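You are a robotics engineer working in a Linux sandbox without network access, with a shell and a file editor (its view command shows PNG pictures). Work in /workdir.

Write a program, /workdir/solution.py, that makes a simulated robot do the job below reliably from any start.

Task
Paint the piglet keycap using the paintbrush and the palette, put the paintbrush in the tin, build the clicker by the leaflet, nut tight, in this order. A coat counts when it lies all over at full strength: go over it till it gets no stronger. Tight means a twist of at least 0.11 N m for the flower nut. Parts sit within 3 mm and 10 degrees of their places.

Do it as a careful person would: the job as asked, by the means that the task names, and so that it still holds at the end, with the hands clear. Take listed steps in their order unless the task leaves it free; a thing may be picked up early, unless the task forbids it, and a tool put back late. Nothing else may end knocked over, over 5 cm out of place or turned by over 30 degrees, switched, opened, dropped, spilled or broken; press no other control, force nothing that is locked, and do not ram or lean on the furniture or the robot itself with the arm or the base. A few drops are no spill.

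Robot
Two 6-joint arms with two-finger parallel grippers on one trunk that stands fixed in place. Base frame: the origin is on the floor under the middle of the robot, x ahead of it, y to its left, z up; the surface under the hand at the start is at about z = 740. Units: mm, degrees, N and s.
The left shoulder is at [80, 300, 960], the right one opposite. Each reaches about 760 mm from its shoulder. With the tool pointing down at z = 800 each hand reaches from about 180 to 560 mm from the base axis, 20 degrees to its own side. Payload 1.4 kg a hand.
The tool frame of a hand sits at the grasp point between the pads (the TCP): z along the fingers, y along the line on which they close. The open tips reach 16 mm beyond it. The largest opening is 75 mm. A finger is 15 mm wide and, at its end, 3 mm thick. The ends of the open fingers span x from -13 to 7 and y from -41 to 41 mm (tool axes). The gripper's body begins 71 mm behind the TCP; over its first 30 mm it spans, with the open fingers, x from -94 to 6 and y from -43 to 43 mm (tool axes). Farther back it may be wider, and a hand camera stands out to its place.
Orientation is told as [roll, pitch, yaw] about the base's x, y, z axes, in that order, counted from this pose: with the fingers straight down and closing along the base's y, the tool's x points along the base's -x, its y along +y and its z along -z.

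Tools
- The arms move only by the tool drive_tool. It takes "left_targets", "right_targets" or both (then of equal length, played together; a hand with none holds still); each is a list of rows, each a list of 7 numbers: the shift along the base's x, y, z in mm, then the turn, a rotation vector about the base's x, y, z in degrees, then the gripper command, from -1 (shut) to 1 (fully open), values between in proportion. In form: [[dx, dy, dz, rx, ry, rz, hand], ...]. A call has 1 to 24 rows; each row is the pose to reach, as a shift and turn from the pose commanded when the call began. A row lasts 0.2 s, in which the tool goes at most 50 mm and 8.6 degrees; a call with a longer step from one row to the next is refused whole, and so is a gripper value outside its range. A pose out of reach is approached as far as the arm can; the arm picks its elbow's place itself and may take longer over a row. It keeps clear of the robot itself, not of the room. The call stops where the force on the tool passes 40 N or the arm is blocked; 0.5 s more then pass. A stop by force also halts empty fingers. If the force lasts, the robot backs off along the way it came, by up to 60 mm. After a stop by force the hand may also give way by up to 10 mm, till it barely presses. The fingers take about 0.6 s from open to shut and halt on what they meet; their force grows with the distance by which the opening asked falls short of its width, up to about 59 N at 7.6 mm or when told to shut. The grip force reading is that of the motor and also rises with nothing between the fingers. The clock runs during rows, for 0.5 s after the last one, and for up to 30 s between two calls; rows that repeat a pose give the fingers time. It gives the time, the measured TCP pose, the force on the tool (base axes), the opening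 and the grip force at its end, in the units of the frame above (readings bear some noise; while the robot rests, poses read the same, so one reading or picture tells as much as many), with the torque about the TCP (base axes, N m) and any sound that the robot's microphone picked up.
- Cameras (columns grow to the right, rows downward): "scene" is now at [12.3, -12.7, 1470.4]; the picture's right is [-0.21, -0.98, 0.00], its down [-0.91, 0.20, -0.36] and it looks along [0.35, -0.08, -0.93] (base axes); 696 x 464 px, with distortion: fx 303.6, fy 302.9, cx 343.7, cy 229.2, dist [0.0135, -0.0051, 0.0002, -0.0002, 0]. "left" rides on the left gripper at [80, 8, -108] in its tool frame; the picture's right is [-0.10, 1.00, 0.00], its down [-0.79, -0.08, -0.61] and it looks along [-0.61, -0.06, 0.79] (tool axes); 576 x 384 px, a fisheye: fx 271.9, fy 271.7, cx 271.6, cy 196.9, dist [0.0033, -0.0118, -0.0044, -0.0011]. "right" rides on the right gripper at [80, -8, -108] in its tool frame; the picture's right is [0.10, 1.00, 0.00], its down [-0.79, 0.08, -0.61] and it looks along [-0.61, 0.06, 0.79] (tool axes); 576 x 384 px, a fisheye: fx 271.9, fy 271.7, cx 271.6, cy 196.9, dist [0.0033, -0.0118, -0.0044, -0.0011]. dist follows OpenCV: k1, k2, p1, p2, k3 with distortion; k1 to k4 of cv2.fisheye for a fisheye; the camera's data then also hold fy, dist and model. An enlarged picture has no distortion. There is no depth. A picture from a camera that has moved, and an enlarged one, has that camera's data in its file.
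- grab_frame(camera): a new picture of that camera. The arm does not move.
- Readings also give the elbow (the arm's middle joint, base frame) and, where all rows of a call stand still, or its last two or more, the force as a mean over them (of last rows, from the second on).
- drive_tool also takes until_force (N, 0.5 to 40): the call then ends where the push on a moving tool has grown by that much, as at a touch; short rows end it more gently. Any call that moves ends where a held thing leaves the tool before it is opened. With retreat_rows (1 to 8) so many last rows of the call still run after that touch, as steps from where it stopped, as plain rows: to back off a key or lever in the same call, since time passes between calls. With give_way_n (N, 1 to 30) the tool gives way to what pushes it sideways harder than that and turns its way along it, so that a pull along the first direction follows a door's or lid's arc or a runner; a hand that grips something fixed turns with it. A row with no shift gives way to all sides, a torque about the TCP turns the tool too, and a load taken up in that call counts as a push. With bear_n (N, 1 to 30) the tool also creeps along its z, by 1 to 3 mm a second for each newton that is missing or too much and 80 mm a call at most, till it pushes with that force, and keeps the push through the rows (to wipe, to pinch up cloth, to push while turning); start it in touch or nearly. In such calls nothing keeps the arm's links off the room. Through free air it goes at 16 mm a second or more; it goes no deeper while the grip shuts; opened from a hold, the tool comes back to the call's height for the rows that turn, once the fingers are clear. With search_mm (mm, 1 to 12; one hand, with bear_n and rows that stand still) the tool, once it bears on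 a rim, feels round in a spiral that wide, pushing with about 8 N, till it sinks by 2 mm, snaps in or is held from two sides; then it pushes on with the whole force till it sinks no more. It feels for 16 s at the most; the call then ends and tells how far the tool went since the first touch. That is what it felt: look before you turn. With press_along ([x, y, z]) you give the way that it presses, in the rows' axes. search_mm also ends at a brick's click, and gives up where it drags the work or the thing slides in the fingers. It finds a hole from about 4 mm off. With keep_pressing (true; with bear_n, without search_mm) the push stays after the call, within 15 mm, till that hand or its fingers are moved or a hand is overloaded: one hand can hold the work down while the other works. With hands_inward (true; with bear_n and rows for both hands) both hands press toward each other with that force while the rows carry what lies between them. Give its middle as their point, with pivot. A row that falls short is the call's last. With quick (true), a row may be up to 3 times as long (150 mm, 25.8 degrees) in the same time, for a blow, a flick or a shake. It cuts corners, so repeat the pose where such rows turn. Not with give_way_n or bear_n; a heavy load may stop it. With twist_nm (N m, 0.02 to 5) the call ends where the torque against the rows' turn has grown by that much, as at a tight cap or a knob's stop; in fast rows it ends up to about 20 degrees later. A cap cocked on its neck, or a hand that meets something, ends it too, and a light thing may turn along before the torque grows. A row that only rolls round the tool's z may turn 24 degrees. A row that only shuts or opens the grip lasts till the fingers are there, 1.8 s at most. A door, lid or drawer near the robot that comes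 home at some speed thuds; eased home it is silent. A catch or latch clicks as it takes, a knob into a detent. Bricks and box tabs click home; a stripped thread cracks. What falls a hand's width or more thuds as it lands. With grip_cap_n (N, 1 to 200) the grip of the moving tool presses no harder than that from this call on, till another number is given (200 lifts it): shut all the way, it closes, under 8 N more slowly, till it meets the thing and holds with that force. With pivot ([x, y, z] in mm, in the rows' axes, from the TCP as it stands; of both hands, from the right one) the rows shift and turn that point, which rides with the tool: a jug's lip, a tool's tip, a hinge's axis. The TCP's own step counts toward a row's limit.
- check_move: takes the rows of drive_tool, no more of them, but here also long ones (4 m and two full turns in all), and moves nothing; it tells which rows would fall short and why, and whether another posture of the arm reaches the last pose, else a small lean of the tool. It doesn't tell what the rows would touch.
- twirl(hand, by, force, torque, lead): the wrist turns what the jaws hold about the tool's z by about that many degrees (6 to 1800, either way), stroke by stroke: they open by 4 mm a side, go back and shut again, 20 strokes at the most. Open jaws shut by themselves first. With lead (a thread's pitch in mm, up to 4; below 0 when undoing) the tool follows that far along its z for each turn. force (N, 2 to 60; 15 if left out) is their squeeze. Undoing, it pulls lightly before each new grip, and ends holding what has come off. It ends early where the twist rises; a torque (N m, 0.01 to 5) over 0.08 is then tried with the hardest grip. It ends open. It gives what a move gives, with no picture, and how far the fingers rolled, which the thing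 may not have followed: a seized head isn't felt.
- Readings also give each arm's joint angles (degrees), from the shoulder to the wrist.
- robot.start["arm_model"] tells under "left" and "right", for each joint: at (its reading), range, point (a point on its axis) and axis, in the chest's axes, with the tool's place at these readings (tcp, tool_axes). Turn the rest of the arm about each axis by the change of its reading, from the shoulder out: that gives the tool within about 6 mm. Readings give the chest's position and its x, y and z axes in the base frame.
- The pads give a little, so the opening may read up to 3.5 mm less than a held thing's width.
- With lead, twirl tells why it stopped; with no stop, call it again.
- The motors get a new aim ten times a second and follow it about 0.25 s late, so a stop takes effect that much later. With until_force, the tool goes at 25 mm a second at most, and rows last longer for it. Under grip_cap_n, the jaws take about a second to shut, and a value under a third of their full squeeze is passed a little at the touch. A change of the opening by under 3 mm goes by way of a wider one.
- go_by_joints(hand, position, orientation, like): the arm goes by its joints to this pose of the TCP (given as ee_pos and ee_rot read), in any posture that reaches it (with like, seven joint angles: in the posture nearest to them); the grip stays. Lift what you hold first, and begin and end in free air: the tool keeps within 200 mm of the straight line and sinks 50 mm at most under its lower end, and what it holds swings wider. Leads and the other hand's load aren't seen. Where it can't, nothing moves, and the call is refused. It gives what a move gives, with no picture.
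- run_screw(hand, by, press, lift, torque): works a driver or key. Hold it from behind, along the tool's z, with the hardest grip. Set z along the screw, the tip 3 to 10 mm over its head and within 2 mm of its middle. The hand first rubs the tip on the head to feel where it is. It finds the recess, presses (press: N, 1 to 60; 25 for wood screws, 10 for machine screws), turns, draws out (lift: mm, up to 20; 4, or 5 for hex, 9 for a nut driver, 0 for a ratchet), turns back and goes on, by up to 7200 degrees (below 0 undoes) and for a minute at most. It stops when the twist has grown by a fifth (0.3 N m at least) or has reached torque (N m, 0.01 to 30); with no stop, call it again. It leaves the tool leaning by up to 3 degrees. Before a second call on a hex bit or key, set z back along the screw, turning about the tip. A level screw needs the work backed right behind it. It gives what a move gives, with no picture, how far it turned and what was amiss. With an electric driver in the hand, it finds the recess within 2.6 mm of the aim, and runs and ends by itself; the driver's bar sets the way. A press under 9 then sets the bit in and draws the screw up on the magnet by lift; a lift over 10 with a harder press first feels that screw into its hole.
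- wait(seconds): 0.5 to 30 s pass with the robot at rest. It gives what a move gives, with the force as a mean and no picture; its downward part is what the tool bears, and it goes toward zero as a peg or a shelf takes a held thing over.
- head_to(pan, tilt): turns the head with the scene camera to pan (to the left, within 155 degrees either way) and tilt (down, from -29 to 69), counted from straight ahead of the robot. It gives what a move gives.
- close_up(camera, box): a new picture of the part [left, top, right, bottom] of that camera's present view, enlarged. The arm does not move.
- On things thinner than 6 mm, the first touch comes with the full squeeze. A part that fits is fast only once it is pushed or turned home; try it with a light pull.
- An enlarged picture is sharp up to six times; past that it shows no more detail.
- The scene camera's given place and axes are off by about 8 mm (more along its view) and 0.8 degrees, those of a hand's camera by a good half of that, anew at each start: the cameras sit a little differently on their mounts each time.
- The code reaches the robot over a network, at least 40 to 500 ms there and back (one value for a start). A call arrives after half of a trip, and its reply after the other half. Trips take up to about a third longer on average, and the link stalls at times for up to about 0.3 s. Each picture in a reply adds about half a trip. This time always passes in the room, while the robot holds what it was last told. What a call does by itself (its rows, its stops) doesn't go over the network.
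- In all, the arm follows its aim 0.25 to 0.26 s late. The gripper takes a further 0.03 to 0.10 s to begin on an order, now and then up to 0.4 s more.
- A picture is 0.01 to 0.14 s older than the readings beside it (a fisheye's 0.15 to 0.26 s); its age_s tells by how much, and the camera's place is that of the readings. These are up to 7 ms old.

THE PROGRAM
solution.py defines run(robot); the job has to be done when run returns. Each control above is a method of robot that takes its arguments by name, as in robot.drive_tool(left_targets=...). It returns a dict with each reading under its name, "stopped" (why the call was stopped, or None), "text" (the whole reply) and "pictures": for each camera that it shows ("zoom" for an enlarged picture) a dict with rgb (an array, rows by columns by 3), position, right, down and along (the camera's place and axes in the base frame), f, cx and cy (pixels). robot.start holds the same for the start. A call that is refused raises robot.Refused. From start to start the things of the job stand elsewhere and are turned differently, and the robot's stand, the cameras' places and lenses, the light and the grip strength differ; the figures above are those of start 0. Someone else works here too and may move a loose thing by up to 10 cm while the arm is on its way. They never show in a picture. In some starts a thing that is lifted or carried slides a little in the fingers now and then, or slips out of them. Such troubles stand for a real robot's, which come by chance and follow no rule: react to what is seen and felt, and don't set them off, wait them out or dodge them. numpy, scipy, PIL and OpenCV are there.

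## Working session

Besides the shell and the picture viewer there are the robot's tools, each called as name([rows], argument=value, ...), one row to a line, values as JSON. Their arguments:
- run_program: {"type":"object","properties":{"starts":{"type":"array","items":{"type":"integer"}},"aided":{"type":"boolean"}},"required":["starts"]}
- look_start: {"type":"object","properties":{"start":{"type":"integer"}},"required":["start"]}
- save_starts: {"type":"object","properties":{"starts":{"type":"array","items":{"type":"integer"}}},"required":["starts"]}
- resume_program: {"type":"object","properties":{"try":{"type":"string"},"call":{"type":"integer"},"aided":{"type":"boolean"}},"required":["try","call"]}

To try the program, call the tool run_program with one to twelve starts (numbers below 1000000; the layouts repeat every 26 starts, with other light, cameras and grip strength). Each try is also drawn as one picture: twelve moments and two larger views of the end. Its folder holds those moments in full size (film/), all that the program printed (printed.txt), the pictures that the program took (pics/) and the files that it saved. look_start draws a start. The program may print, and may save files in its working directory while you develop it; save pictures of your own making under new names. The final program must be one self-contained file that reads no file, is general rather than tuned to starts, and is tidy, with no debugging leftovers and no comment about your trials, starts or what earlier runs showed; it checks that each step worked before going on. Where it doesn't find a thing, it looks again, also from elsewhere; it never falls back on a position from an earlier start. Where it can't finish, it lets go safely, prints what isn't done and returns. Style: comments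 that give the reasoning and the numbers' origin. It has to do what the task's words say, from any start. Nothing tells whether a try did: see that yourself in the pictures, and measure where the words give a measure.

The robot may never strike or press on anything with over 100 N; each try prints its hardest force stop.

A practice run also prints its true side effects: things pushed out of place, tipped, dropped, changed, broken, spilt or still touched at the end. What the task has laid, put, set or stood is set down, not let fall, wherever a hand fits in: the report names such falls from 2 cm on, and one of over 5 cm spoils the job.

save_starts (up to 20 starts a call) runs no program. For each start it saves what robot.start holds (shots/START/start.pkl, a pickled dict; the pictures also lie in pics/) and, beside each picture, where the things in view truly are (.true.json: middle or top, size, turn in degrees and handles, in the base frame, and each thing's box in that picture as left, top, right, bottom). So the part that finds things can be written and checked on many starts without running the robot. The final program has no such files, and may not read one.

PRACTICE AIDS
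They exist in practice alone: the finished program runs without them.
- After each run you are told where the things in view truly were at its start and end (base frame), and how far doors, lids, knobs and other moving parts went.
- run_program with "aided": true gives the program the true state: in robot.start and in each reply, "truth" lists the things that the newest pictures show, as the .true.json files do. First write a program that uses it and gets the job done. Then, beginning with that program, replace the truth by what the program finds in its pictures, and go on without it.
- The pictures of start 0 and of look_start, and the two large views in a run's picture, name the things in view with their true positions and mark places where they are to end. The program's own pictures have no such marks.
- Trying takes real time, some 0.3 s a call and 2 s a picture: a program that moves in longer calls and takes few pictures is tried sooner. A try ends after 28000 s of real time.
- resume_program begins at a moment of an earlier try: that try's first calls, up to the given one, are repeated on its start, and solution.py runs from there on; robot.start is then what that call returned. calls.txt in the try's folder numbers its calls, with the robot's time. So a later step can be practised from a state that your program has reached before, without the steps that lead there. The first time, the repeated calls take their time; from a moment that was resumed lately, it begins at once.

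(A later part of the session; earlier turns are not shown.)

```bash
cd /workdir; cat src/p7*; cat src/p9*
```

```text
# ---------------------------------------------------------------------------------------------
# Painting. The piglet's top is printed, so its four white walls take the paint. The left hand
# holds the cap up with one wall toward its own camera, which watches the coat grow.
# ---------------------------------------------------------------------------------------------

PAINTER, HOLDER = "right", "left"
# The brush is held like a pen, with its tip in the hand's picture. On its rest the fingers can
# reach round it; on the table they cannot.
PEN_GRASPS = {(PAINTER, Grasp(8.5, BRUSH_RADIUS, tip, 22, 180, 28)): -tip for tip in (-6.5, 0.8)}
WALL = at(-14.5, 0, CAP_HEIGHT / 2) @ ry(-90)       # x up the wall, y along it, z out of it
# The cap's pose, and the brush's roll on its wall, that leave the joints of both arms most room.
EASEL, BRUSH_ROLL = at(324, 65, 880) @ turn((-20, 35, 77)), 83.0
STAND_OFF = np.array([0.0, 0.0, 30.0])              # from here the brush casts no colour
# The coat grows patch by patch, in two rows of four. It is measured as the rise of ln(red/green),
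# which goes in small steps up to 0.08 and then leaps to about 0.16 at full strength.
PATCH_XS, PATCH_YS, FULL_COAT = (-3.3, 3.8), (-10.3, -3.5, 3.3, 9.6), 0.11
TUFT_END_X = -1.5       # where the tuft seems to end on the wall when it reaches both rows
TIN_FLOOR = 4.0


def pointing(tip, heading, dip):
    """The brush with its tip at `tip`, pointing along `heading` and down by `dip`."""
    return at(*tip) @ rz(heading) @ ry(dip) @ at(-BRUSH_TIP, 0, -BRUSH_RADIUS)


def is_wet(view, rgb):
    """Which pixels have the strong pink of the loaded tuft."""
    log = (np.log(rgb + 4) - np.log(TABLE_RGB + 4)) / view.saturation
    return (log[..., 0] - log[..., 1] > 0.45) & (log[..., 2] - log[..., 1] > 0)


class Painter(Hands):

    def __init__(self, robot):
        super().__init__(robot)
        self.bare_walls = set(QUARTERS)     # each by the yaw of the grasp that shows it
        self.bare_tint = None
        self.aim_point = np.array([0.0, 0.0, -3.0])     # where the tip is sent to on the wall
        self.dip_height = 3.0               # the tuft meets the pool's floor at about 7

    def dip(self):
        """Move the tuft about in the pink pool.

        A push of 4 N across its tip swings the brush in the fingers. So it goes in steeply,
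        presses only just, and is moved the way that the fingers hold it best.
        """
        def pool(height=0.0):
            return at(*apply(self.place("palette"), (POOL_X, 0, height)))

        def tool(height, offset=up(0)):
            return self.carrying(PAINTER, pool(height) @ slant @ offset)

        self.locate("palette")
        ahead = at(-20, 0, 45)      # from here the hand's camera sees the palette
        slant = inv(pool()) @ self.easiest(
            PAINTER, [(abs(steep - 62) / 2 + abs(heading) / 40,
                       pool() @ pointing((0, 0, 0), heading, steep))
                      for steep in (62, 75, 48, 35) for heading in range(-180, 180, 15)],
            ("palette",), ahead)
        self.travel(PAINTER, tool(10, ahead))
        self.confirm(PAINTER, "palette")
        self.look_in_hand(PAINTER)
        self.settle(PAINTER, tool(20), 2)
        self.move(PAINTER, tool(self.dip_height), 3.0)
        self.log("dipped at", apply(inv(self.place("palette")) @ self.load_pose(PAINTER), (BRUSH_TIP, 0, BRUSH_RADIUS)))  #D
        self.trace(PAINTER, [tool(0)] + [tool(2.5, at(0, y, 0)) for y in (0, 4, 7, 0, -4, -7, 0)])
        self.rise(PAINTER, 50)

    def wall(self):
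        """The wall that is being painted, in the frame of the holding hand's camera."""
        return self.loads[HOLDER][1] @ rz(self.grasps[HOLDER].yaw) @ WALL

    def brushing(self, tip):
        """The tool's pose that puts the brush square to the wall, its tip at `tip` there."""
        return self.carrying(PAINTER, self.camera(HOLDER) @ self.wall()
                             @ pointing(tip, BRUSH_ROLL, 90))

    def brush_along(self, path):
        self.trace(PAINTER, [self.brushing(tip) for tip in path])

    def wall_picture(self):
        return self.picture(HOLDER, apply(self.loads[HOLDER][1], KINDS["piglet"].corners()), 10)

    def tints(self):
        """ln(red/green) of the wall's patches."""
        view = self.wall_picture()
        rgb, points = view.plan(self.wall() @ up(COAT), (7, 14), 0.2)
        tint = np.log((rgb[..., 0] * view.table[0] / TABLE_RGB[0] + 1)
                      / (rgb[..., 1] * view.table[1] / TABLE_RGB[1] + 1))
        self.log("wall", np.median((rgb * view.table / TABLE_RGB).reshape(-1, 3), 0), view=view)  #D
        return np.array([[tint[(np.abs(points[..., :2] - (x, y)) < 1).all(-1)].mean()
                          for y in PATCH_YS] for x in PATCH_XS])

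    def tuft_end(self):
        """Where the tuft seems to end on the wall, or None if there is no paint on it."""
        view = self.wall_picture()
        rgb, points = view.plan(self.wall(), (24, 14), 0.25)
        # Farther up lies the cap's top with the pink snout.
        wet = (is_wet(view, rgb) & (points[..., 0] < 12)).astype(np.uint8)
        patches = cv2.connectedComponents(cv2.morphologyEx(wet, cv2.MORPH_OPEN, np.ones((7, 7))))[1]
        sizes = np.bincount(patches.ravel(), minlength=2)[1:]
        self.log("tuft", sizes.max(), image=np.where((patches == sizes.argmax() + 1)[..., None], rgb * (0.6, 1, 0.6), rgb)[::-1])  #D
        if sizes.max() < 300:       # 20 square mm
            return None
        tuft = points[patches == sizes.argmax() + 1]
        end = tuft[:, 0].max()
        return np.array([end, np.median(tuft[tuft[:, 0] > end - 3, 1])])

    def take_aim(self):
        """Find where to send the tip so that it presses lightly on the wall's middle.

        Half a stroke shows how the errors of both arms add up.
        """
        for _ in range(5):
            aim = self.aim_point
            half = [STAND_OFF] + [aim + step for step in (
                (0, -4, 22), (0, -4, 14), (0, -4, 7), (0, -4, 0), (0, -4, 0), (0, 2, 0),
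                (0, 7, 0), (0, 7, 0))]
            self.brush_along(half)
            tip = apply(inv(self.camera(HOLDER) @ self.wall()) @ self.load_pose(PAINTER),
                        (BRUSH_TIP, 0, BRUSH_RADIUS))
            seen = self.tuft_end()
            self.brush_along([half[-1], aim + (0, 5, 15), STAND_OFF, STAND_OFF])
            self.log("aim", aim, "tip", tip, "seen", seen)  #D
            if seen is None:
                self.dip_height = max(self.dip_height - 2, -3)
                raise Trouble("no paint is to be seen on the brush")
            # In the air the tip trails by up to 3 mm; a lag of 6.5 mm is a push of about 2 N.
            self.aim_point = np.array([aim[0] + np.clip(TUFT_END_X - seen[0], -7, 7),
                                       tip[1] - seen[1], max(tip[2] - 6.5, -16)])
            if (np.abs(self.aim_point - aim) < (1.5, 3, 2)).all():
                break

    def stroke_both_ways(self, aim):
        """Two strokes, each from within the wall out over one of its ends."""
        path = [STAND_OFF, aim + (0, -7, 18)]
        for way in (1, -1):
            path += [aim + (0, way * y, z) for y, z in (
                (-7, 8), (-7, 0), (-7, 0), (0, 0), (7, 0), (14, 0), (20, 0), (22, 0), (21, 14),
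                (9, 16))]
        self.brush_along(path + [STAND_OFF, STAND_OFF])

    def coat_wall(self):
        """Go over the wall till the coat gets no stronger; whether it is then full all over."""
        aim, strongest, idle = self.aim_point.copy(), np.zeros((2, 4)), 0
        while idle < 4:
            for _ in range(2):
                self.stroke_both_ways(aim)
            coat = self.tints() - self.bare_tint
            gain, strongest = (coat - strongest).max(), np.maximum(strongest, coat)
            idle = 0 if gain > 0.012 else idle + 1
            # Full patches differ by a quarter with the sheen; the others have half at most.
            full = coat > 0.65 * max(np.median(coat), 0.12)
            self.log("coat", aim, *np.round(1000 * coat).astype(int), idle)  #D
            if full.all() and np.median(coat) > FULL_COAT and gain < 0.025:
                return True
            # Lean toward the row that lags.
            lower, upper = np.minimum(coat, FULL_COAT).mean(1)
            if abs(lower - upper) > 0.012:
                aim[0] = np.clip(aim[0] + 1.5 * np.sign(lower - upper), self.aim_point[0] - 4,
                                 self.aim_point[0] + 4)
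            if idle:
                aim[2] = max(aim[2] - 1.5, self.aim_point[2] - 6)
        return False

    def paint_wall(self):
        self.fetch("piglet", {(HOLDER, Grasp(29, 7, 2, 0, yaw, -15)): 0 for yaw in self.bare_walls})
        self.fetch("brush", PEN_GRASPS)
        self.make_way(HOLDER)
        self.dip()
        yaw = self.grasps[HOLDER].yaw
        self.travel(HOLDER, self.carrying(HOLDER, EASEL @ rz(-yaw)))
        self.look_in_hand(HOLDER)
        self.travel(PAINTER, self.brushing(2 * STAND_OFF))
        self.look_in_hand(PAINTER)
        self.move(PAINTER, self.brushing(STAND_OFF), 8.0)
        if self.bare_tint is None:
            self.bare_tint = self.tints()
        self.take_aim()
        full = self.coat_wall()
        self.brush_along([STAND_OFF * share for share in (1, 1.5, 2, 2.5, 2.5)])
        if not full:
            self.dip_height = max(self.dip_height - 1, -3)
            raise Trouble("the coat has stopped short of full strength")
        self.bare_walls.remove(yaw)
        self.kinds["piglet"] = cap_kind("piglet", set(QUARTERS) - self.bare_walls)

    def make_way(self, side):
        """Keep the cap out of the way between the palette and the wall."""
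        if self.tool(side)[1, 3] < 160:
            self.travel(side, at(320, 230, 860) @ DOWN)

    def lay_brush_in_tin(self):
        self.fetch("brush", PEN_GRASPS)
        self.locate("tin")
        self.look_in_hand(PAINTER)
        # The tin is 242 by 62 mm inside, and the round brush may be rolled any way.
        choices = []
        for x, yaw, roll in itertools.product((0, -12, 12), (0, -6, 6, 180, 174, 186),
                                              (0, -15, 15, -30, 30)):
            pose = (self.place("tin") @ at(x, 0, TIN_FLOOR + BRUSH_RADIUS) @ rz(yaw) @ rx(roll)
                    @ up(-BRUSH_RADIUS))
            fingers = apply(self.carrying(PAINTER, pose), np.vstack(finger_solids(26)))
            lift = max(0, TABLE_Z + TIN_FLOOR + 1 - fingers[:, 2].min())
            choices.append((abs(x) / 6 + 3 * (yaw % 180 != 0) + abs(roll) / 5, up(lift) @ pose))
        bed = inv(self.place("tin")) @ self.easiest(PAINTER, choices, ("tin",))
        self.approach(PAINTER, self.carrying(PAINTER, up(40) @ self.place("tin") @ bed))
        self.confirm(PAINTER, "tin")
        self.look_in_hand(PAINTER)
        self.settle(PAINTER, self.carrying(PAINTER, up(22) @ self.place("tin") @ bed), 2)
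        self.move(PAINTER, self.carrying(PAINTER, self.place("tin") @ bed), 4.0)
        self.release(PAINTER)
        self.park(PAINTER)
        if not self.brush_is_in_tin():
            self.lost.add("brush")
            raise Trouble("the brush is not in the tin")

    def brush_is_in_tin(self):
        """Whether most of the red handle, 150 mm long, shows within the tin."""
        tin = inv(self.camera("scene")) @ self.place("tin")
        view = self.picture("scene", apply(tin, KINDS["tin"].corners()))
        rgb, _ = view.plan(tin @ up(TIN_FLOOR + BRUSH_RADIUS), (122, 32), 1.0)
        length = np.isin(view.colours(rgb), REDS).any(1).sum()
        self.log("in tin", length, image=rgb)  #D
        return length > 100


# ---------------------------------------------------------------------------------------------
# The job
# ---------------------------------------------------------------------------------------------

TRIES = 6


class Job(Builder):

    def steps(self):
        yield "look over the table", self.survey
        for side in SIDE:
            yield f"calibrate the {side} arm", functools.partial(self.calibrate, side)
        for count in ("first", "second", "third", "fourth"):
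            yield f"paint the piglet's {count} wall", self.paint_wall
        yield "put the brush in the tin", self.lay_brush_in_tin
        yield "lay the piglet down", self.empty_hands
        yield "make room to build", self.site_base
        yield "put the cover on", self.fit_cover
        yield "put the nut on", self.start_nut
        yield "tighten the nut", self.tighten_nut
        for animal in CAPS:
            yield f"click the {animal} on", functools.partial(self.fit_cap, animal)
        yield "take the hands away", self.withdraw

    def empty_hands(self):
        for side in list(self.loads):
            self.put_aside(side)

    def withdraw(self):
        self.empty_hands()
        for side in SIDE:
            self.park(side)

    def recover(self):
        """Let go of whatever is not being carried, and lift both hands into free air."""
        for side in SIDE:
            if side not in self.loads and self.openings[side] == SHUT:
                self.open_to(side, max(self.width(side) + 18, 43))
            for _ in range(3):      # a hand that was pressing rises less than it is told to
                missing = TABLE_Z + 80 - self.tool(side)[2, 3]
                if missing > 10:
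                    self.rise(side, missing, 8.0)

    def attempt(self, task, step):
        """Do a step, and after trouble take it up again from what is then seen and held."""
        for count in range(TRIES):
            try:
                if count:
                    self.recover()
                self.log("STEP", task)  #D
                step()
                return True
            except (Trouble, self.robot.Refused) as trouble:
                print(f"{task}: {trouble}")
                self.log("TROUBLE", task, trouble)  #D
        return False


def run(robot):
    job = Job(robot)
    steps = list(job.steps())
    while steps and job.attempt(*steps[0]):
        del steps[0]
        job.done(steps)  #D
    if steps:
        job.attempt("let go", job.recover)
        job.attempt("take the hands away", job.withdraw)
        print("Not done:", "; ".join(task for task, _ in steps))
    else:
        print("Done.")
```

```bash
cd /workdir; cat src/p8*; cat dev/x25.py; cat dev/build.py; ls dev
```

```text
# ---------------------------------------------------------------------------------------------
# Building the clicker. The left hand, on whose side the parts lie, puts them on.
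# ---------------------------------------------------------------------------------------------

BUILDER = "left"
NUT_GRASP = Grasp(25.5, 9, 6.5)     # high on the nut, so that the fingertips never rub on the cover
# The other hand takes the base at its far end and leans away from the stud.
STEADYING = [Grasp(48, 12, 6, -85, yaw, lean * way) for yaw, way in ((0, -1), (180, 1))
             for lean in (0, 15, 30)]
NUT_RESTS = 33.0        # where the nut drops to on the stud before its thread takes
# The nut goes down by 5.7 mm in six turns. Over the last 200 degrees its twist grows to 0.2 N m,
# and then it stops dead. The task asks for 0.11; the joints' friction may feign as much.
NUT_TRAVEL, TIGHT = 5.7, 0.25


def clicker_kind(parts):
    return Kind(base_shape(parts), (215, 48, 48), [(211, 44, 0, ["yellow", "wood", "green"])],
                range(0, 180, 4), EITHER_WAY)


def over_nut(nut, yaw):
    """The tool's pose that grips the nut, however that is turned."""
    return at(*nut[:3, 3]) @ rz(yaw) @ NUT_GRASP.pose()


class Builder(Painter):

    def __init__(self, robot):
        super().__init__(robot)
        self.parts = []         # what is on the base
        self.nut_start = None   # the nut's height before it was first turned

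    def add_part(self, name):
        self.parts.append(name)
        self.kinds["base"] = clicker_kind(self.parts)

    def seat_scores(self, name, base):
        """The grasps with which a part can be put on the base."""
        # The fingers must shut across the base, and their sloping backs clear the next cap.
        keys = [(BUILDER, grasp) for grasp in GRASPS[name]
                if name not in CAPS or (grasp.yaw % 180 == 0 and grasp.lean <= 0)]
        scores = self.grasp_scores(name, base @ SEATS[name], keys, ("base",))
        if name != "nut":
            return scores
        # The nut may go on turned any way.
        return {(BUILDER, other): score for (_, grasp), score
                in sorted(scores.items(), key=lambda item: item[1])
                for other in GRASPS[name] if other.lean == grasp.lean}

    def nut_plan(self, base):
        """How the nut is best turned: a score, the hand, the tool's yaws at the start and end of
        a stroke, and the grasp by which the other hand steadies the base."""
        stud, best = at(*apply(base, SEATS["nut"][:3, 3])), (-np.inf, None, 0, 0, None)
        holds = self.grasp_scores("base", base, itertools.product(SIDE, STEADYING))
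        for (helper, grasp), score in sorted(holds.items(), key=lambda item: -item[1]):
            if score + 4 < best[0]:
                break
            side = other_side(helper)
            room = self.room(side, NUT_GRASP.opening, ("base", "nut"), alone=True)
            room.other_arm = whole_arm(helper, inverse(helper, base @ grasp.pose()), grasp.width)
            yaws = inverse(side, stud @ DOWN)[0] + np.arange(100, -101, -10)
            free = [room.ease(stud @ rz(yaw) @ NUT_GRASP.pose()) > 6 for yaw in yaws]
            run = max(([yaw for yaw, _ in run] for is_free, run in itertools.groupby(
                zip(yaws, free), key=lambda pair: pair[1]) if is_free), key=len, default=[0])
            sweep = min(run[0] - run[-1], 160)      # as much as one call can turn
            middle = (run[0] + run[-1]) / 2
            if sweep >= 40:
                best = max(best, (min(score + 4, (sweep - 60) / 5), side, middle + sweep / 2,
                                  middle - sweep / 2, grasp), key=lambda plan: plan[0])
        return best

    def site_score(self, base, least=-np.inf):
        """How well the rest of the clicker can be built at `base`, if better than `least`."""
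        score = np.inf
        for name in ("hen", "piglet", "cover", "nut"):
            if score > least:
                score = min(score, self.nut_plan(base)[0] if name == "nut" else
                            max(self.seat_scores(name, base).values(), default=-np.inf))
        return score

    def site_base(self):
        """Move the base if the hands have too little room or reach to build on it where it is."""
        if "base" in self.lifts:
            here, stay = self.ways_to_take("base"), self.site_score(self.place("base")) + 4
        else:
            here, stay = {(side, self.grasps[side]): 0 for side in self.loads}, -np.inf
        if self.parts:      # the cover hides the housings
            here = {key: score for key, score in here.items() if key[1].tip < BASE_TOP}
        best, top = (stay, None, None), max(here.values(), default=0)
        spots = self.free_spots("base", (360, 70), range(0, 360, 15), 20)
        for spot in itertools.islice(spots, 900):
            if best[0] >= 8:
                break
            score = self.site_score(spot, best[0])
            if score > best[0]:
                there = self.grasp_scores("base", spot)
                carry = best_shared(here, there)[0] - top
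                score = min(score, max(carry, 3))      # a relay is worse than any fair site
                if score > best[0] and there:
                    best = score, spot, there
        self.log("site", stay, best[0], None if best[1] is None else to_six(best[1]))  #D
        _, spot, there = best
        if spot is not None:
            self.put_down(self.fetch("base", {key: score for key, score in there.items()
                                              if not self.parts or key[1].tip < BASE_TOP}), spot)

    def seat(self, name, height):
        """A part's place on the base, raised to `height` above the base's underside."""
        return self.place("base") @ up(height - SEATS[name][2, 3]) @ SEATS[name]

    def bring(self, name, height):
        """Hold a part at `height` over its seat, after looking past it at the base.

        Gives the tool's pose as a function of the part's height.
        """
        def tool(height, aside=0):
            return self.carrying(BUILDER, self.seat(name, height) @ at(0, aside, 0) @ spin)

        self.locate("base")
        if self.site_score(self.place("base")) == -np.inf:
            for side in list(self.loads):
                self.put_aside(side)
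            self.site_base()
        self.fetch(name, self.seat_scores(name, self.place("base")))
        spin = np.eye(4)
        if name == "nut":
            seat = self.seat(name, height)
            spin = inv(seat) @ self.easiest(
                BUILDER, [(abs(inverse(BUILDER, self.carrying(BUILDER, seat @ rz(yaw)))[5]) / 20,
                           seat @ rz(yaw)) for yaw in range(0, 360, 15)], ("base",))
        # The cover hides the base from straight above.
        room = self.room(BUILDER, None, ("base",), (name, self.hold(BUILDER)), alone=True)
        asides = [aside for aside in (45, -45) if name == "cover"
                  and room.ease(tool(height + 14, aside)) > 0]
        for aside in asides or (0,):
            self.approach(BUILDER, tool(height + 14, aside))
            self.confirm(BUILDER, "base")
        self.move(BUILDER, tool(height + 7))
        self.look_in_hand(BUILDER)
        if name != "cover":
            self.confirm(BUILDER, "base")
        self.settle(BUILDER, tool(height), 0.6)
        self.log("hover", name, gap(self.seat(name, 0), self.load_pose(BUILDER)), truth=(name, "base"))  #D
        return tool

    def part_height(self):
        """How high the part in the hand is above the base's underside."""
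        self.look_in_hand(BUILDER)
        self.log("height", gap(self.seat(self.loads[BUILDER][0], 0), self.load_pose(BUILDER)), truth=(self.loads[BUILDER][0], "base"))  #D
        return self.load_pose(BUILDER)[2, 3] - TABLE_Z

    def find_part(self, side, name, guess):
        """The pose of a part that should be near `guess` on the base, or None."""
        kind, guess = self.kinds[name], inv(self.camera(side)) @ guess
        view = self.picture(side, apply(guess, kind.corners()), 12)
        turns = kind.others if name == "nut" else [rz(0)]
        fit = max((Fit(view, kind.shape, guess @ turned, (4, 4, 4, 1, 1, 20), 4,
                       self.screens(side, False)) for turned in turns), key=lambda fit: fit.share)
        self.log("part", side, name, f"{fit.share:.2f} {fit.count}", gap(guess, fit.pose), fit=fit, truth=(name, "base"))  #D
        return self.camera(side, view) @ fit.pose if fit.share >= 0.45 else None

    def leave(self, name, height):
        """Let go of a part, and see that it stays on its seat at `height`."""
        self.release(BUILDER)
        pose = self.find_part(BUILDER, name, self.seat(name, height))
        if pose is None or norm(gap(self.seat(name, height), pose)[:3]) > 5:
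            self.lost.add(name)
            raise Trouble(f"the {name} has not stayed on its seat")
        self.add_part(name)

    def fit_cover(self):
        tool = self.bring("cover", STEM_TOP + 3)
        self.move(BUILDER, tool(BASE_TOP - 2), 2.5)
        if self.part_height() > BASE_TOP + 4:
            raise Trouble("the cover has caught on the switches")
        self.leave("cover", BASE_TOP)

    def start_nut(self):
        tool = self.bring("nut", STUD_TOP + 4)
        self.move(BUILDER, tool(NUT_RESTS - 3), 1.5)
        if self.part_height() > NUT_RESTS + 2.5:
            raise Trouble("the nut has missed the stud")
        self.leave("nut", NUT_RESTS)

    def tighten_nut(self):
        """Turn the nut down stroke by stroke while the other hand holds the base."""
        self.locate("base")
        if self.nut_plan(self.place("base"))[1] is None:
            self.site_base()
        _, side, first, last, grasp = self.nut_plan(self.place("base"))
        if side is None:
            raise Trouble("the hands have no room to turn the nut")
        self.log("nut plan", side, first, last, tuple(grasp))  #D
        self.park(side)
        self.grip(other_side(side), "base", grasp)
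        self.open_to(side, NUT_GRASP.opening)
        self.travel(side, over_nut(self.seat("nut", NUT_RESTS + 28), first))
        self.confirm(side, "base")
        nut, stops = self.seat("nut", NUT_RESTS - NUT_TRAVEL / 2), 0
        for stroke in range(int(10 * 360 / (first - last))):
            nut = self.find_part(side, "nut", nut)
            if nut is None:
                raise Trouble("the nut is not on its stud")
            if stroke == 0:
                self.settle(side, up(14) @ over_nut(nut, first))
            self.nut_start = self.nut_start or nut[2, 3]
            left = NUT_TRAVEL - self.nut_start + nut[2, 3]
            # A stop takes effect 0.25 s late, and against the dead stop the twist grows by
            # 0.17 N m a degree. So the last turn or two go slowly.
            stopped, turned = self.turn_nut(side, nut, first, last, 8 if left > 1.6 else 2)
            stops = stops + 1 if stopped else 0
            self.log("stroke", stroke, left, stopped, turned)  #D
            if stops > 1 and turned < 20:       # it goes no farther from a fresh grip either
                if left > 2.5:
                    raise Trouble("the nut has jammed on its way down")
                self.rise(side, 45)
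                self.open_to(other_side(side), grasp.opening)
                return self.rise(other_side(side), 60)
            back = np.linspace(first - turned, first, int(turned / 8) + 2)
            self.trace(side, [over_nut(nut, yaw) for yaw in np.r_[back, first]])
        raise Trouble("the nut does not come tight")

    def turn_nut(self, side, nut, first, last, pace):
        """One stroke at `pace` degrees a row; whether the twist stopped it, and how far it went."""
        self.move(side, over_nut(nut, first), 4.0)
        if norm(self.shift_to(side, over_nut(nut, first))[:3]) > 6:
            raise Trouble("a finger has caught on the nut")
        self.open_to(side, SHUT)
        # Sent 3 mm low, the hand bears on the nut just enough for the thread to take.
        tools = [up(-3 * (yaw < first)) @ over_nut(nut, yaw)
                 for yaw in np.linspace(first, last, int((first - last) / pace) + 1)]
        for row in range(0, len(tools) - 1, 24):
            stopped = self.trace(side, tools[row:row + 25], twist_nm=TIGHT)
            if abs(self.width(side) - NUT_GRASP.width) > 4:
                raise Trouble("the fingers have slipped off the nut")
            if stopped:
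                break
        turned = gap(tools[0], self.tool(side))[5]
        self.open_to(side, NUT_GRASP.opening)
        return bool(stopped), np.clip(turned, 0, first - last)

    def fit_cap(self, name):
        """Press a cap on to its stem till it clicks; the switch gives way by 3 mm under it."""
        hover = STEM_TOP + 5
        for beyond in (16, 26):     # the arm gives way by about 2 mm for each newton
            tool = self.bring(name, hover)
            down = np.linspace(hover, CAP_SEAT - beyond, 16)
            self.trace(BUILDER, [tool(height) for height in np.r_[down, down[-1], down[-1]]])
            clicked, height = "snap" in self.reading["text"], self.part_height()
            self.trace(BUILDER, [tool(height) for height in np.linspace(down[-1], CAP_SEAT, 6)])
            self.log("pressed", name, clicked, height)  #D
            if clicked:
                return self.leave(name, CAP_SEAT)
            self.rise(BUILDER, 25, 5.0)
        raise Trouble(f"the {name} does not click on")

def ready(self):
    self.fetch("piglet", {(HOLDER, Grasp(29, 7, 2, 0, yaw, -15)): 0 for yaw in self.bare_walls})
    self.fetch("brush", PEN_GRASPS)
    self.make_way(HOLDER)
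    self.dip()
    yaw = self.grasps[HOLDER].yaw
    self.travel(HOLDER, self.carrying(HOLDER, EASEL @ rz(-yaw)))
    self.look_in_hand(HOLDER)
    self.travel(PAINTER, self.brushing(2 * STAND_OFF))
    self.look_in_hand(PAINTER)
    self.move(PAINTER, self.brushing(STAND_OFF), 8.0)
    self.bare_tint = self.tints()
def trial(self,tag,aim,path):
    aim=np.array(aim,float); path=[aim+p for p in path]
    self.brush_along([STAND_OFF,path[0]+(0,0,18),path[0]+(0,0,8)]+path)
    tip = apply(inv(self.camera(HOLDER) @ self.wall()) @ self.load_pose(PAINTER),(BRUSH_TIP, 0, BRUSH_RADIUS))
    seen=self.tuft_end(); F=np.array(self.reading['right_force'])
    self.brush_along([path[-1],path[-1]+(0,0,14),STAND_OFF,STAND_OFF])
    c=np.round(1000*(self.tints()-self.bare_tint)).astype(int)
    self.log('T',tag,'cmd',path[-1],'tip',tip,'seen',seen,*c)
def experiment(robot):
    job=_restore(Job,robot,BLOB); ready(job); _keep(job,'ready')
    a=(4.5,-2.5,-3.2)
    trial(job,'dwell',a,[(0,0,0)]*3)
    trial(job,'dwell',a,[(0,0,0)]*22)
    trial(job,'dwell',a,[(0,0,0)]*22)
    w=lambda c,A,n:[(0,c+A*s,0) for s in ([0,1,1,0,-1,-1]*n)][:22]
    for A in (4,4,7,7): trial(job,f'wig 0 {A}',a,w(0,A,3))
    job.look_in_hand(PAINTER)
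    for A in (7,7,7): trial(job,f'wig -7 {A}',a,w(-7,A,3))
    job.look_in_hand(PAINTER)
    for A in (7,7,7): trial(job,f'wig 7 {A}',a,w(7,-A,3))
    job.look_in_hand(PAINTER)
"""python3 dev/build.py [experiment.py [keep.pkl]] | final | dev"""
import sys,glob,re,base64
src=''.join(open(f).read() for f in sorted(glob.glob('/workdir/src/p*.py')))
try: src=src.replace('HEADER\n',open('/workdir/src/header.txt').read())
except FileNotFoundError: pass
a=sys.argv[1:]
if a and a[0]=='final':
    src=''.join(l for l in src.splitlines(True) if not l.rstrip().endswith('#D'))
else:
    src+=open('/workdir/dev/shim.py').read()
    if a and a[0]=='dev': src+='KEEP_SIGHTS=False\n'
    elif a and a[0]!='full': src+=open(a[0]).read()
    if len(a)>1: src+='\nBLOB=%r\n'%base64.b64encode(open(a[1],'rb').read()).decode()
compile(src,'solution.py','exec')
open('/workdir/solution.py','w').write(src); print(len(src.splitlines()),'lines')
build.py
caps.pkl
d.py
dry.py
e1.py
e2.py
e3.py
e4.py
e5.py
e6.py
ed.py
edit1.py
edit2.py
edit3.py
fake.py
fit0.py
l.sh
leaflets.json
lib.py
maps.py
plan.py
raw.py
sheet.py
shim.py
t1.py
t2.py
t3.py
t4.py
t5.py
t6.py
t7.py
tab.py
u1.py
u10.py
u11.py
u12.py
u13.py
u14.py
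u2.py
u3.py
u4.py
u5.py
u6.py
u7.py
u8.py
u9.py
v.py
w0.py
w1.py
w2.py
w3.py
w4.py
x1.py
x10.py
x10b.py
x11.py
x11b.py
x12.py
x12b.py
x13.py
x13b.py
x14.py
x14b.py
x15.py
x15b.py
x16.py
x16b.py
x17.py
x17b.py
x18.py
x18b.py
x19.py
x19b.py
x2.py
x20.py
x20b.py
x21.py
x21b.py
x22.py
x23.py
x24.py
x25.py
x26.py
x27.py
x3.py
x3b.py
x4.py
x4b.py
x5.py
x5b.py
x6.py
x6b.py
x7.py
x7b.py
x8.py
x8b.py
x9.py
x9b.py
xlib.py
```

```bash
cd /workdir; cat dev/shim.py; cat dev/v.py; cat dev/u13.py; cat dev/d.py; cat dev/l.sh; cat dev/ed.py; dev/l.sh 044_5 ' T |brush in hand|in hand' 220; nproc
```

```text
# ---- dev shim ----
import os, pickle, time, traceback, base64
np.set_printoptions(precision=2, suppress=True, linewidth=220)
_TN={'base':'clicker base','cover':'clicker cover','nut':'flower nut','brush':'paintbrush','tin':'tin','palette':'palette',**{a:a+' keycap' for a in CAPS}}
class _G: out=None; n=0; calls=0; truth={}; clock=0; sights=[]
def _w(*a):
    if _G.out is None: _G.out=open('log.txt','w'); os.makedirs('dbg',exist_ok=True)
    print(f'[{_G.calls} {_G.clock:.0f}]',*[(f'{x:.2f}' if isinstance(x,float) else x) for x in a],file=_G.out,flush=True)
def _draw(fit):
    v=fit.view; im=np.ascontiguousarray(np.clip(v.rgb,0,255).astype(np.uint8)[:,:,::-1])
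    if hasattr(fit,'debug'):
        P,E,m=fit.debug
        for u,r in zip(v.project(apply(fit.pose,P)),m):
            cv2.circle(im,(int(u[0]*16),int(u[1]*16)),16,(0,255,0) if abs(r)<1.2 else (255,0,255),-1,cv2.LINE_AA,4)
    return im
def _log(self,*a,fit=None,sight=None,view=None,image=None,truth=None):
    tag=''
    if fit is not None or view is not None or image is not None:
        _w.__call__ if _G.out else _w('start')
        _G.n+=1; tag=f'#{_G.n}'
        im=_draw(fit) if fit is not None else np.clip(view.rgb if view is not None else image,0,255).astype(np.uint8)[:,:,::-1]
        cv2.imwrite(f'dbg/{_G.n:03d}_'+'_'.join(str(x).replace(' ','') for x in a[:3] if isinstance(x,(str,int)))[:30]+'.jpg',im,[1,93])
        v=fit.view if fit is not None else view
        if v is not None: _G.sights.append(dict(n=_G.n,a=a[:3],view={k:x for k,x in v.__dict__.items() if k!='rgb'},rgb=np.clip(v.rgb,0,255).astype(np.uint8),pose=None if fit is None else fit.pose,cov=None if fit is None else fit.covariance,
            cams={e:self.camera(e) for e in ('left','right','scene')},loads=dict(self.loads),widths={s:self.width(s) for s in SIDE},mounts={s:self.mount(s) for s in SIDE},places={n:self.place(n) for n in self.lifts},truth=dict(_G.truth)))
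    _w(*a,tag)
    if truth: _truth(self,*truth)
Senses.log=_log
def _done(job,steps):
    _keep(job,str(len(steps))); _truth(job)
Senses.done=_done
def _go(robot,left,until=0):
    job=_restore(Job,robot,BLOB); steps=list(job.steps())[-left:]
    while len(steps)>until and job.attempt(*steps[0]):
        del steps[0]; job.done(steps)
    return job
class _Robot:
    def __init__(s,robot): s._r=robot; s.start=robot.start; s.Refused=robot.Refused; s._note(robot.start)
    def _note(s,r):
        for t in r.get('truth',[]) or []:
            if 'centre' in t: _G.truth[t['name']]=t
        if 'clock' in r: _G.clock=r['clock']
    def __getattr__(s,name):
        def f(**k):
            r=getattr(s._r,name)(**k); _G.calls+=1; s._note(r)
            if name not in('grab_frame','close_up'):
                hs=[h for h in SIDE if h+'_targets' in k or k.get('hand')==h]
                opts={a:b for a,b in k.items() if not a.endswith('_targets')}
                for h in hs:
                    rows=k.get(h+'_targets',[[0]])
                    _w('   >',name[:5],h[0],len(rows),np.round(rows[-1],1).tolist(),opts or '','=>',r[h+'_ee_pos'],r[h+'_ee_rot'],'F',r[h+'_force'],'T',r[h+'_ft_torque'],'w',r[h+'_grip_width'],r[h+'_finger_force'],r['stopped'] or '')
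                extra=[l for l in r['text'].split('\n') if l and not l.startswith(('clock','left_','right_','chest','head pan'))]
                if extra and (opts or name!='drive_tool' or r['stopped'] or 'sound' in r['text'] or 'hear' in r['text']): _w('   text:',' | '.join(extra)[:600])
            return r
        return f
def _truth(job,*names):
    for n in names or job.lifts:
        t=_G.truth.get(_TN.get(n,n))
        if t: _w('  truth',n,t['centre'],t.get('yaw'),t.get('tilt'),t.get('foot_top_z'),'| est',job.state[n] if n in job.lifts else '')
def _keep(job,tag):
    d={k:v for k,v in job.__dict__.items() if k not in('robot','reading')}
    def plain(x):
        if isinstance(x,(Estimate,View,Kind,Shape)): return ('@',type(x).__name__,{k:plain(v) for k,v in x.__dict__.items() if k!='rgb'})
        if isinstance(x,dict): return {k:plain(v) for k,v in x.items()}
        if isinstance(x,Grasp): return ('#',tuple(x))
        return x
    d['kinds']={k:v for k,v in d['kinds'].items() if KINDS.get(k) is not v}
    pickle.dump(plain(d),open(f'keep_{tag}.pkl','wb')); _w('KEEP',tag,'call',_G.calls)
def _restore(cls,robot,blob):
    def rich(x):
        if isinstance(x,tuple) and len(x)==3 and isinstance(x[0],str) and x[0]=='@':
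            o=object.__new__(globals()[x[1]]); o.__dict__.update({k:rich(v) for k,v in x[2].items()}); return o
        if isinstance(x,dict): return {k:rich(v) for k,v in x.items()}
        if isinstance(x,tuple) and len(x)==2 and isinstance(x[0],str) and x[0]=='#': return Grasp(*x[1])
        return x
    job=object.__new__(cls); job.__dict__.update(rich(pickle.loads(base64.b64decode(blob)))); job.kinds={**KINDS,**job.kinds}
    job.robot=robot; job.reading=robot.start
    if 'left_ee_pos' not in job.reading: job.call('wait',seconds=0.5)
    return job
_real_run=globals().get('run')
def run(robot):
    r=_Robot(robot); t=time.time()
    try:
        (globals().get('experiment') or _real_run)(r)
    except Exception:
        _w(traceback.format_exc()); print(traceback.format_exc()[-600:])
    finally:
        _w('END real',time.time()-t)
        if KEEP_SIGHTS: pickle.dump(_G.sights,open('sights.pkl','wb'))
KEEP_SIGHTS=True
import sys,glob,pickle,time,os
sys.path.insert(0,'/workdir/dev')
from sheet import sheet
for f in sorted(glob.glob('/workdir/src/p*.py')): exec(compile(open(f).read(),f,'exec'))
np.set_printoptions(precision=2,suppress=True,linewidth=200)
TN={'base':'clicker base','cover':'clicker cover','nut':'flower nut','brush':'paintbrush','tin':'tin','palette':'palette','leaflet':'leaflet',**{a:a+' keycap' for a in CAPS}}
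def tpose(truth,n):
    t=truth[TN[n]]; T=on_table(*t['centre'][:2],t['yaw']+(90 if n in('brush','leaflet') else 0))
    return T@at(-96,0,0) if n=='leaflet' else T
def draw(fit,sc=1):
    v=fit.view; im=cv2.resize(np.clip(v.rgb,0,255).astype(np.uint8)[:,:,::-1],None,fx=sc,fy=sc,interpolation=cv2.INTER_CUBIC)
    if hasattr(fit,'debug'):
        P,E,m=fit.debug
        for u,r in zip(v.project(apply(fit.pose,P)),m):
            cv2.circle(im,(int(((u[0]+.5)*sc-.5)*16),int(((u[1]+.5)*sc-.5)*16)),14,(0,255,0) if abs(r)<1 else (255,0,255),-1,cv2.LINE_AA,4)
    return im
def fitdims(V,mk,d,free,spread,its=5,reach=1.0):
    d=dict(d)
    for it in range(its):
        A=np.eye(len(free))*.3;B=np.zeros(len(free)); sh=mk(d); alt=[mk({**d,k:d[k]+.02}) for k in free]; out=[]
        for v in V:
            f=Fit(v[0],sh,v[1],spread,reach,v[2] if len(v)>2 else ()); out.append(f)
            if not hasattr(f,'debug'): continue
            v[1]=f.pose; P,E,m=f.debug; allp=sh.points(); idx=[np.abs(allp-p).sum(1).argmin() for p in P]
            dr=sh.directions[np.array(idx)//12]; u=v[0].project(apply(f.pose,P)); al=unit(v[0].project(apply(f.pose,P+.05*dr))-u); n=np.c_[-al[:,1],al[:,0]]
            r,J=f.misses(P,n,E); K=np.array([(f.misses(a.points()[idx],n,E)[0]-r)/.02 if len(a.points())==len(allp) else 0*r for a in alt]).T
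            s=max(.3,1.5*np.median(abs(r))); w=1/(s*s+r*r)*min(1,30/len(r))
            JJ=J.T@(J*w[:,None])+np.diag(1/np.square(spread)); JK=J.T@(K*w[:,None])
            A+=K.T@(K*w[:,None])-JK.T@np.linalg.solve(JJ,JK); B+=K.T@(w*r)-JK.T@np.linalg.solve(JJ,J.T@(w*r))
        for k,x in zip(free,-np.linalg.solve(A,B)): d[k]+=float(np.clip(x,-1.5,1.5))
    print({k:round(v,2) for k,v in d.items()},np.round([f.share for f in out],2)); return d,out
from v import *
def mk(s):
    v=object.__new__(View); v.__dict__.update(s['view']); v.rgb=s['rgb'].astype(np.float32); return v
def scr(s,eye,load=True):
    if eye=='scene': return []
    r=[apply(inv(s['mounts'][eye]),so) for so in finger_solids(s['widths'][eye])]
    if load and eye in s['loads']: r.append(apply(s['loads'][eye][1],KINDS[s['loads'][eye][0]].shape.points()))
    return r
if __name__=='__main__':
  S=pickle.load(open('/workdir/runs/041_start25/sights.pkl','rb'))
  for s in S:
    a=s['a']; n=s['n']
    if s['pose'] is None or n>70: continue
    if a[2]=='base':
        parts=['cover','nut']+list(CAPS[:sum(n>k for k in (26,34,42))])
        f=Fit(mk(s),base_shape(parts),s['pose'],np.array((3,3,3,1,1,3)),3,scr(s,a[1]))
    elif a[2] in CAPS:
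        f=Fit(mk(s),cap_shape(a[2],QUARTERS if a[2]=='piglet' else ()),s['pose'],np.array((2,2,2,3,3,3)),3,scr(s,a[1],False))
    else: continue
    print(n,a,round(f.share,2),f.count,gap(s['pose'],f.pose))
"""python3 dev/d.py RUN 'n,n,n-m' cols width : sheet of dbg pictures"""
import sys,glob,cv2,os
sys.path.insert(0,'/workdir/dev')
from sheet import sheet
run=glob.glob('/workdir/runs/'+(sys.argv[1].replace('_','_start') if '_' in sys.argv[1] else sys.argv[1]+'*'))[0]; fs=[]
for p in sys.argv[2].split(','):
    if p[0].isdigit():
        a,*b=p.split('-')
        for n in range(int(a),int(b[0] if b else a)+1): fs+=glob.glob(f'{run}/dbg/{n:03d}_*')
    else: fs+=sorted(glob.glob(f'{run}/dbg/*{p}*'))
sheet([cv2.imread(f) for f in fs],'/workdir/view/a.png',int(sys.argv[3]),int(sys.argv[4]),[os.path.basename(f)[:-4] for f in fs])
#!/bin/bash
# l.sh RUN_START(e.g. 043_0) [pattern-to-keep] [width]: log without drive lines
d=$(echo $1 | sed 's/_/_start/'); [ -d /workdir/runs/$d ] || d=$(basename $(ls -d /workdir/runs/$1* | head -1))
grep -v -E '   >|   text|route|  truth|KEEP' /workdir/runs/$d/log.txt | grep -E "${2:-.}" | cut -c1-${3:-170}
def sub(f,a,b,c=1):
    import glob
    f=glob.glob(f'/workdir/src/{f}*')[0] if not f.startswith(('/','dev/','src/')) else ('/workdir/'+f if not f.startswith('/') else f)
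    s=open(f).read(); assert a in s,(f,a); assert c!=1 or s.count(a)==1,('many',f,a); open(f,'w').write(s.replace(a,b))
[10 80] in hand left piglet 0.95 136 [-0.1   0.88  0.43  0.56  0.04 -0.11] [0.07 0.13 0.1  0.12 0.25 0.3 ] [ -1.54  -0.1  -17.64  12.17  12.26  89.29] #3
[21 101] brush in hand [2.37 0.07] 2.40 29.20 -11.67 1.18 [68.46 -0.   41.76] #6
[25 109] brush in hand [0. 0.] 0.00 29.20 -11.27 0.63 [68.41  0.01 41.84] #8
[31 122] in hand left piglet 0.93 133 [-0.03 -0.48 -1.5  -0.9   0.08 -0.09] [0.07 0.13 0.1  0.13 0.26 0.3 ] [ -1.49  -0.13 -19.2   11.37  11.62  89.28] #9
[34 130] brush in hand [-0.01  0.08] 0.00 30.00 -15.47 9.59 [68.36  0.01 41.93] #10
[40 136] T dwell cmd [ 4.5 -2.5 -3.2] tip [ 2.97 -1.9   2.74] seen [-2.75 -1.  ] [ 0 -2 -2 -1] [-2 -2  0  0] 
[44 144] T dwell cmd [ 4.5 -2.5 -3.2] tip [ 0.83 -4.14  2.69] seen [-5.25 -3.  ] [-2 -2 -1 -1] [-1 -1  0  0] 
[48 151] T dwell cmd [ 4.5 -2.5 -3.2] tip [ 2.19 -3.03  2.66] seen [-3.75 -2.12] [ 0 -1 -1 -1] [-1 -2  0 -1] 
[52 158] T wig 0 4 cmd [ 4.5 -6.5 -3.2] tip [ 1.82 -3.91  3.15] seen [-3.75 -0.5 ] [ 0 25 22 -1] [-1 26 29  0] 
[56 165] T wig 0 4 cmd [ 4.5 -6.5 -3.2] tip [ 1.29 -2.91  3.01] seen [-4.5   0.38] [ 0 40 35  0] [-1 25 28 -1] 
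[60 172] T wig 0 7 cmd [ 4.5 -9.5 -3.2] tip [ 3.79 -8.33  3.04] seen [-1.5 -5. ] [24 55 48 -1] [27 39 42 -1] 
[64 178] T wig 0 7 cmd [ 4.5 -9.5 -3.2] tip [ 4.11 -7.61  3.05] seen [-1.25 -4.5 ] [ 25 155  62   0] [26 71 56 -1] 
[65 178] brush in hand [-0.01  0.08] 0.00 30.00 -14.87 8.79 [68.31  0.01 42.02] #26
[69 185] T wig -7 7 cmd [  4.5 -16.5  -3.2] tip [  3.69 -16.06   2.93] seen [ -1.5 -12.5] [ 50 156  63  -2] [42 71 57  0] 
[73 192] T wig -7 7 cmd [  4.5 -16.5  -3.2] tip [  2.84 -13.91   3.12] seen [ -2.75 -10.75] [143 156  63   0] [ 73 159  57  -1] 
[77 199] T wig -7 7 cmd [  4.5 -16.5  -3.2] tip [  3.49 -15.53   3.29] seen [ -2.   -12.25] [144 157  63  -1] [173 159  57   0] 
[78 199] brush in hand [-0.01  0.08] 0.00 30.00 -14.82 8.76 [68.26  0.01 42.11] #33
[82 206] T wig 7 7 cmd [ 4.5 11.5 -3.2] tip [0.57 7.15 2.37] seen [-5.75  8.75] [143 157 147  33] [169 162  57  -1] 
[86 213] T wig 7 7 cmd [ 4.5 11.5 -3.2] tip [1.05 7.97 2.44] seen [-5.   9.5] [143 157 147  46] [168 158  72  37] 
[90 219] T wig 7 7 cmd [ 4.5 11.5 -3.2] tip [0.89 9.45 2.22] seen [-5.5 11. ] [142 156 147 137] [167 159  71  37] 
[91 219] brush in hand [ 0.04 -0.4 ] 0.00 30.20 -15.26 8.42 [68.52  0.01 41.65] #40
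2
```

```bash
cd /workdir; grep -h -o "text:.*" runs/04[3-7]*/log.txt | sed -E 's/[0-9.-]+/N/g' | cut -c1-260 | sort | uniq -c | sort -rn | head -20; grep -h -i "reach" runs/04*/log.txt runs/04*/calls.txt | cut -c1-300 | head -20; cat dev/x27.py; cat runs/047*/log.txt | cut -c1-900 | tail -12
```

```text
     33 text: right joints allow a turn about the tool's z of: [N, N]
     24 text: left joints allow a turn about the tool's z of: [N, N]
      8 text: left joints allow a turn about the tool's z of: [N, N] | heard: snap
      2 text: right joints allow a turn about the tool's z of: [N, N] | stopped in row N (right hand): the torque grew by the amount asked; the commanded pose is now the measured one
      2 text: left joints allow a turn about the tool's z of: [N, N] | stopped in row N (left hand): the torque grew by the amount asked; the commanded pose is now the measured one
      1 text: right hand out of reach, approached as far as the arm can: row N (row N: the arm would meet the robot's body; short by N mm and N degrees) | right joints allow a turn about the tool's z of: [N, N] | stops so far: N, the hardest at N N | stopped in row N 
      1 text: left joints allow a turn about the tool's z of: [N, N] | the left tool went since the first touch: [N, N, N]
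[370 834] TROUBLE put the cover on the cover is out of reach 
[370 834] TROUBLE put the cover on the cover is out of reach 
[370 834] TROUBLE put the cover on the cover is out of reach 
[370 834] TROUBLE put the cover on the cover is out of reach 
[370 834] TROUBLE put the cover on the cover is out of reach 
[365 798]    text: right hand out of reach, approached as far as the arm can: row 2 (row 2: the arm would meet the robot's body; short by 9.0 mm and 0.0 degrees) | right joints allow a turn about the tool's z of: [10.0, -70.0] | stops so far: 1, the hardest at 40 N | stopped in row 2 (right hand): t

def experiment(robot):
    last=np.zeros(2)
    for r0,r1 in ((1.5,3.5),(3.5,5.5),(5.5,7)):
        a=np.radians(np.arange(22)*360/8); r=np.linspace(r0,r1,22)
        P=np.vstack([np.c_[r*np.cos(a),r*np.sin(a)],np.zeros((2,2))])
        q=robot.drive_tool(left_targets=[[float(x),float(y),0,0,0,0,-1] for x,y in P])
        robot.grab_frame(camera='left'); print(r1,q['left_ee_pos'],q['left_ee_rot'],q['left_force'],_G.truth['flower nut']['centre'],_G.truth['flower nut']['tilt'],_G.truth['clicker base']['centre'],_G.truth['clicker base']['yaw'])
[1 831]    > drive l 24 [0.0, 0.0, 0.0, 0.0, 0.0, 0.0, -1.0]  => [248.5, -180.3, 809.2] [0.3, -20.6, -72.6] F [0.5, -1.9, 2.3] T [0.12, 0.03, -0.01] w 25.70 58.80 
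[3 837]    > drive l 24 [0.0, 0.0, 0.0, 0.0, 0.0, 0.0, -1.0]  => [249.5, -181.0, 809.6] [0.5, -21.0, -72.5] F [1.3, -7.8, 2.5] T [0.13, -0.03, 0.03] w 25.70 59.00 
[5 842]    > drive l 24 [0.0, 0.0, 0.0, 0.0, 0.0, 0.0, -1.0]  => [248.9, -181.9, 809.4] [0.7, -21.0, -72.6] F [-0.5, -0.7, 2.0] T [0.1, 0.02, 0.03] w 25.70 59.30 
[6 842] END real 12.68
```

```bash
cd /workdir; dev/l.sh 043_0 'candidate|not there|TROUBLE' | head -30; dev/l.sh 043_15 | tail -30
```

```text
[4 4] candidate scene base base [284. -65.] 0.81 410 [np.float64(0.5), np.float64(0.81)] #1
[5 4] candidate scene cover cover [518. 280.] 0.95 315 [np.float64(0.95), np.float64(0.7)] #3
[6 4] candidate scene leaflet leaflet [488. -59.] 0.85 78 [np.float64(0.85)] #5
[7 4] candidate scene tin tin [ 233. -245.] 0.96 154 [np.float64(0.96)] #7
[8 4] candidate scene palette palette [ 401. -227.] 0.91 292 [np.float64(0.91)] #9
[9 4] candidate scene brush brush [ 312. -312.] 0.68 131 [np.float64(0.66), np.float64(0.36), np.float64(0.66), np.float64(0.37), np.float64(0.68), np.float64(0.37)] #11
[10 4] candidate scene nut nut [248. 274.] 0.89 93 [np.float64(0.88), np.float64(0.89), np.float64(0.68), np.float64(0.88)] #13
[11 4] candidate scene hen hen [356. 274.] 0.75 213 0.97 #15
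[12 4] candidate scene hen cow [388.  44.] 0.72 145 0.98 #17
[13 4] candidate scene hen piglet [248. 114.] 0.80 155 0.92 #19
[14 4] candidate scene hen panda [212. 188.] 0.74 172 0.98 #21
[18 20] candidate left base base [270.74 -47.22] 0.81 366 [np.float64(0.81)] #24
[22 25] candidate left base base [279.87 -41.29] 0.74 311 [np.float64(0.74)] #27
[26 31] candidate left cover cover [518.8  287.44] 0.87 290 [np.float64(0.87)] #30
[29 35] candidate left cover cover [513.45 286.11] 0.84 279 [np.float64(0.84)] #32
[31 35] not there left palette 0.00 0 [0.87 0.96 0.83 0.15 0.11 0.35] #35
[36 47] candidate right base base [264.19 -61.68] 0.69 338 [np.float64(0.69)] #37
[38 47] not there right cover 0.41 131 [1.49 0.88 1.59 0.17 0.16 0.36] #40
[41 52] candidate right base base [271.93 -54.69] 0.78 342 [np.float64(0.78)] #41
[45 58] candidate right palette palette [ 409.5  -216.12] 0.92 293 [np.float64(0.92)] #44
[50 64] candidate right palette palette [ 412.13 -216.64] 0.85 272 [np.float64(0.85)] #48
[52 64] not there right cover 0.48 159 [1.27 0.82 1.04 0.11 0.13 0.44] #51
[59 82] not there left piglet 0.88 169 [0.83 0.52 0.43 0.16 0.2  0.35] #53
[61 82] candidate left piglet panda [212.8  196.94] 0.71 166 0.93 #54
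[62 82] candidate left piglet hen [250.8  122.94] 0.00 126 0.52 #55
[63 82] candidate left piglet hen [144.8  182.94] 0.00 27 0.29 #56
[64 82] candidate left piglet hen [142.8  248.94] 0.00 18 0.44 #57
[65 82] candidate left piglet cow [144.8  208.94] 0.00 17 0.26 #58
[66 82] candidate left piglet hen [142.8  142.94] 0.00 24 0.50 #59
[67 82] candidate left piglet cow [390.8   62.94] 0.00 39 0.32 #60
[338 781] easiest left 20.00 [340.  440.  740.    0.    0.  -44.7] 
[340 784] in hand left piglet 0.85 116 [ 0.1   0.14 -0.1   0.13 -0.33 -0.53] [0.1  0.19 0.15 0.2  0.41 0.41] [ -1.57   0.23 -17.48 -10.39  11.79 -89.04] #138
[345 792] see left piglet share 0.93 seen 1.00 chi 12 [ 0.46 -0.58  1.05 -0.5  -0.98  0.41] [0.11 0.16 0.28 0.23 0.28 0.18] #139
[345 792] STEP make room to build 
[345 792] site -inf 8.75 [360.  40. 740.   0.   0. 105.] 
[348 799] see right base share 0.85 seen 0.90 chi 5 [-1.01 -1.41 -3.29  0.01 -0.   -0.07] [0.38 0.18 0.43 0.37 0.27 0.12] #140
[350 801] see right base share 0.85 seen 0.90 chi 3 [ 0.51 -0.63 -0.29  0.1  -0.18 -0.14] [0.34 0.17 0.39 0.36 0.25 0.12] #141
[353 809] at grasp right base [-27.57   0.    23.91   0.   -15.     0.  ] [ 0.31  0.34  0.58 -0.04  0.19  0.05] 
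[356 812] in hand right base 0.75 320 [ 0.6  -0.04  0.52 -0.32  0.37  0.04] [0.2  0.14 0.19 0.3  0.13 0.06] [ 21.13  -0.04 -28.41  -0.31  15.37   0.09] #142
[358 817] in hand right base 0.74 317 [-0.01  0.    0.22 -0.08 -0.09  0.01] [0.2  0.16 0.18 0.34 0.14 0.07] [ 21.19  -0.04 -28.2   -0.38  15.29   0.11] #143
[363 824] see right base share 0.85 seen 0.91 chi 7 [-2.2   1.23 -4.59  0.39  0.62 -0.17] [0.34 0.17 0.38 0.36 0.23 0.12] #144
[363 824] STEP put the cover on 
[363 824] rake left cover 6.60 [   0.     27.29   18.34 -102.8   102.8    39.46] 
[366 829] not there left cover 0.10 32 [1.85 2.21 2.38 0.39 0.26 0.45] #145
[368 829] candidate left cover cover [683.02 329.24] 0.88 293 [np.float64(0.88)] #146
[368 829] see left cover share 0.88 seen 1.00 chi 1458 [-31.29 -49.34  -0.65  -0.79  -0.28   1.63] [0.17 0.34 0.31 0.31 0.2  0.27] #147
[368 829] TROUBLE put the cover on the cover has been moved 
[370 834] STEP put the cover on 
[370 834] TROUBLE put the cover on the cover is out of reach 
[370 834] STEP put the cover on 
[370 834] TROUBLE put the cover on the cover is out of reach 
[370 834] STEP put the cover on 
[370 834] TROUBLE put the cover on the cover is out of reach 
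[370 834] STEP put the cover on 
[370 834] TROUBLE put the cover on the cover is out of reach 
[370 834] STEP put the cover on 
[370 834] TROUBLE put the cover on the cover is out of reach 
[370 834] STEP let go 
[370 834] STEP take the hands away 
[373 844] END real 954.22
```

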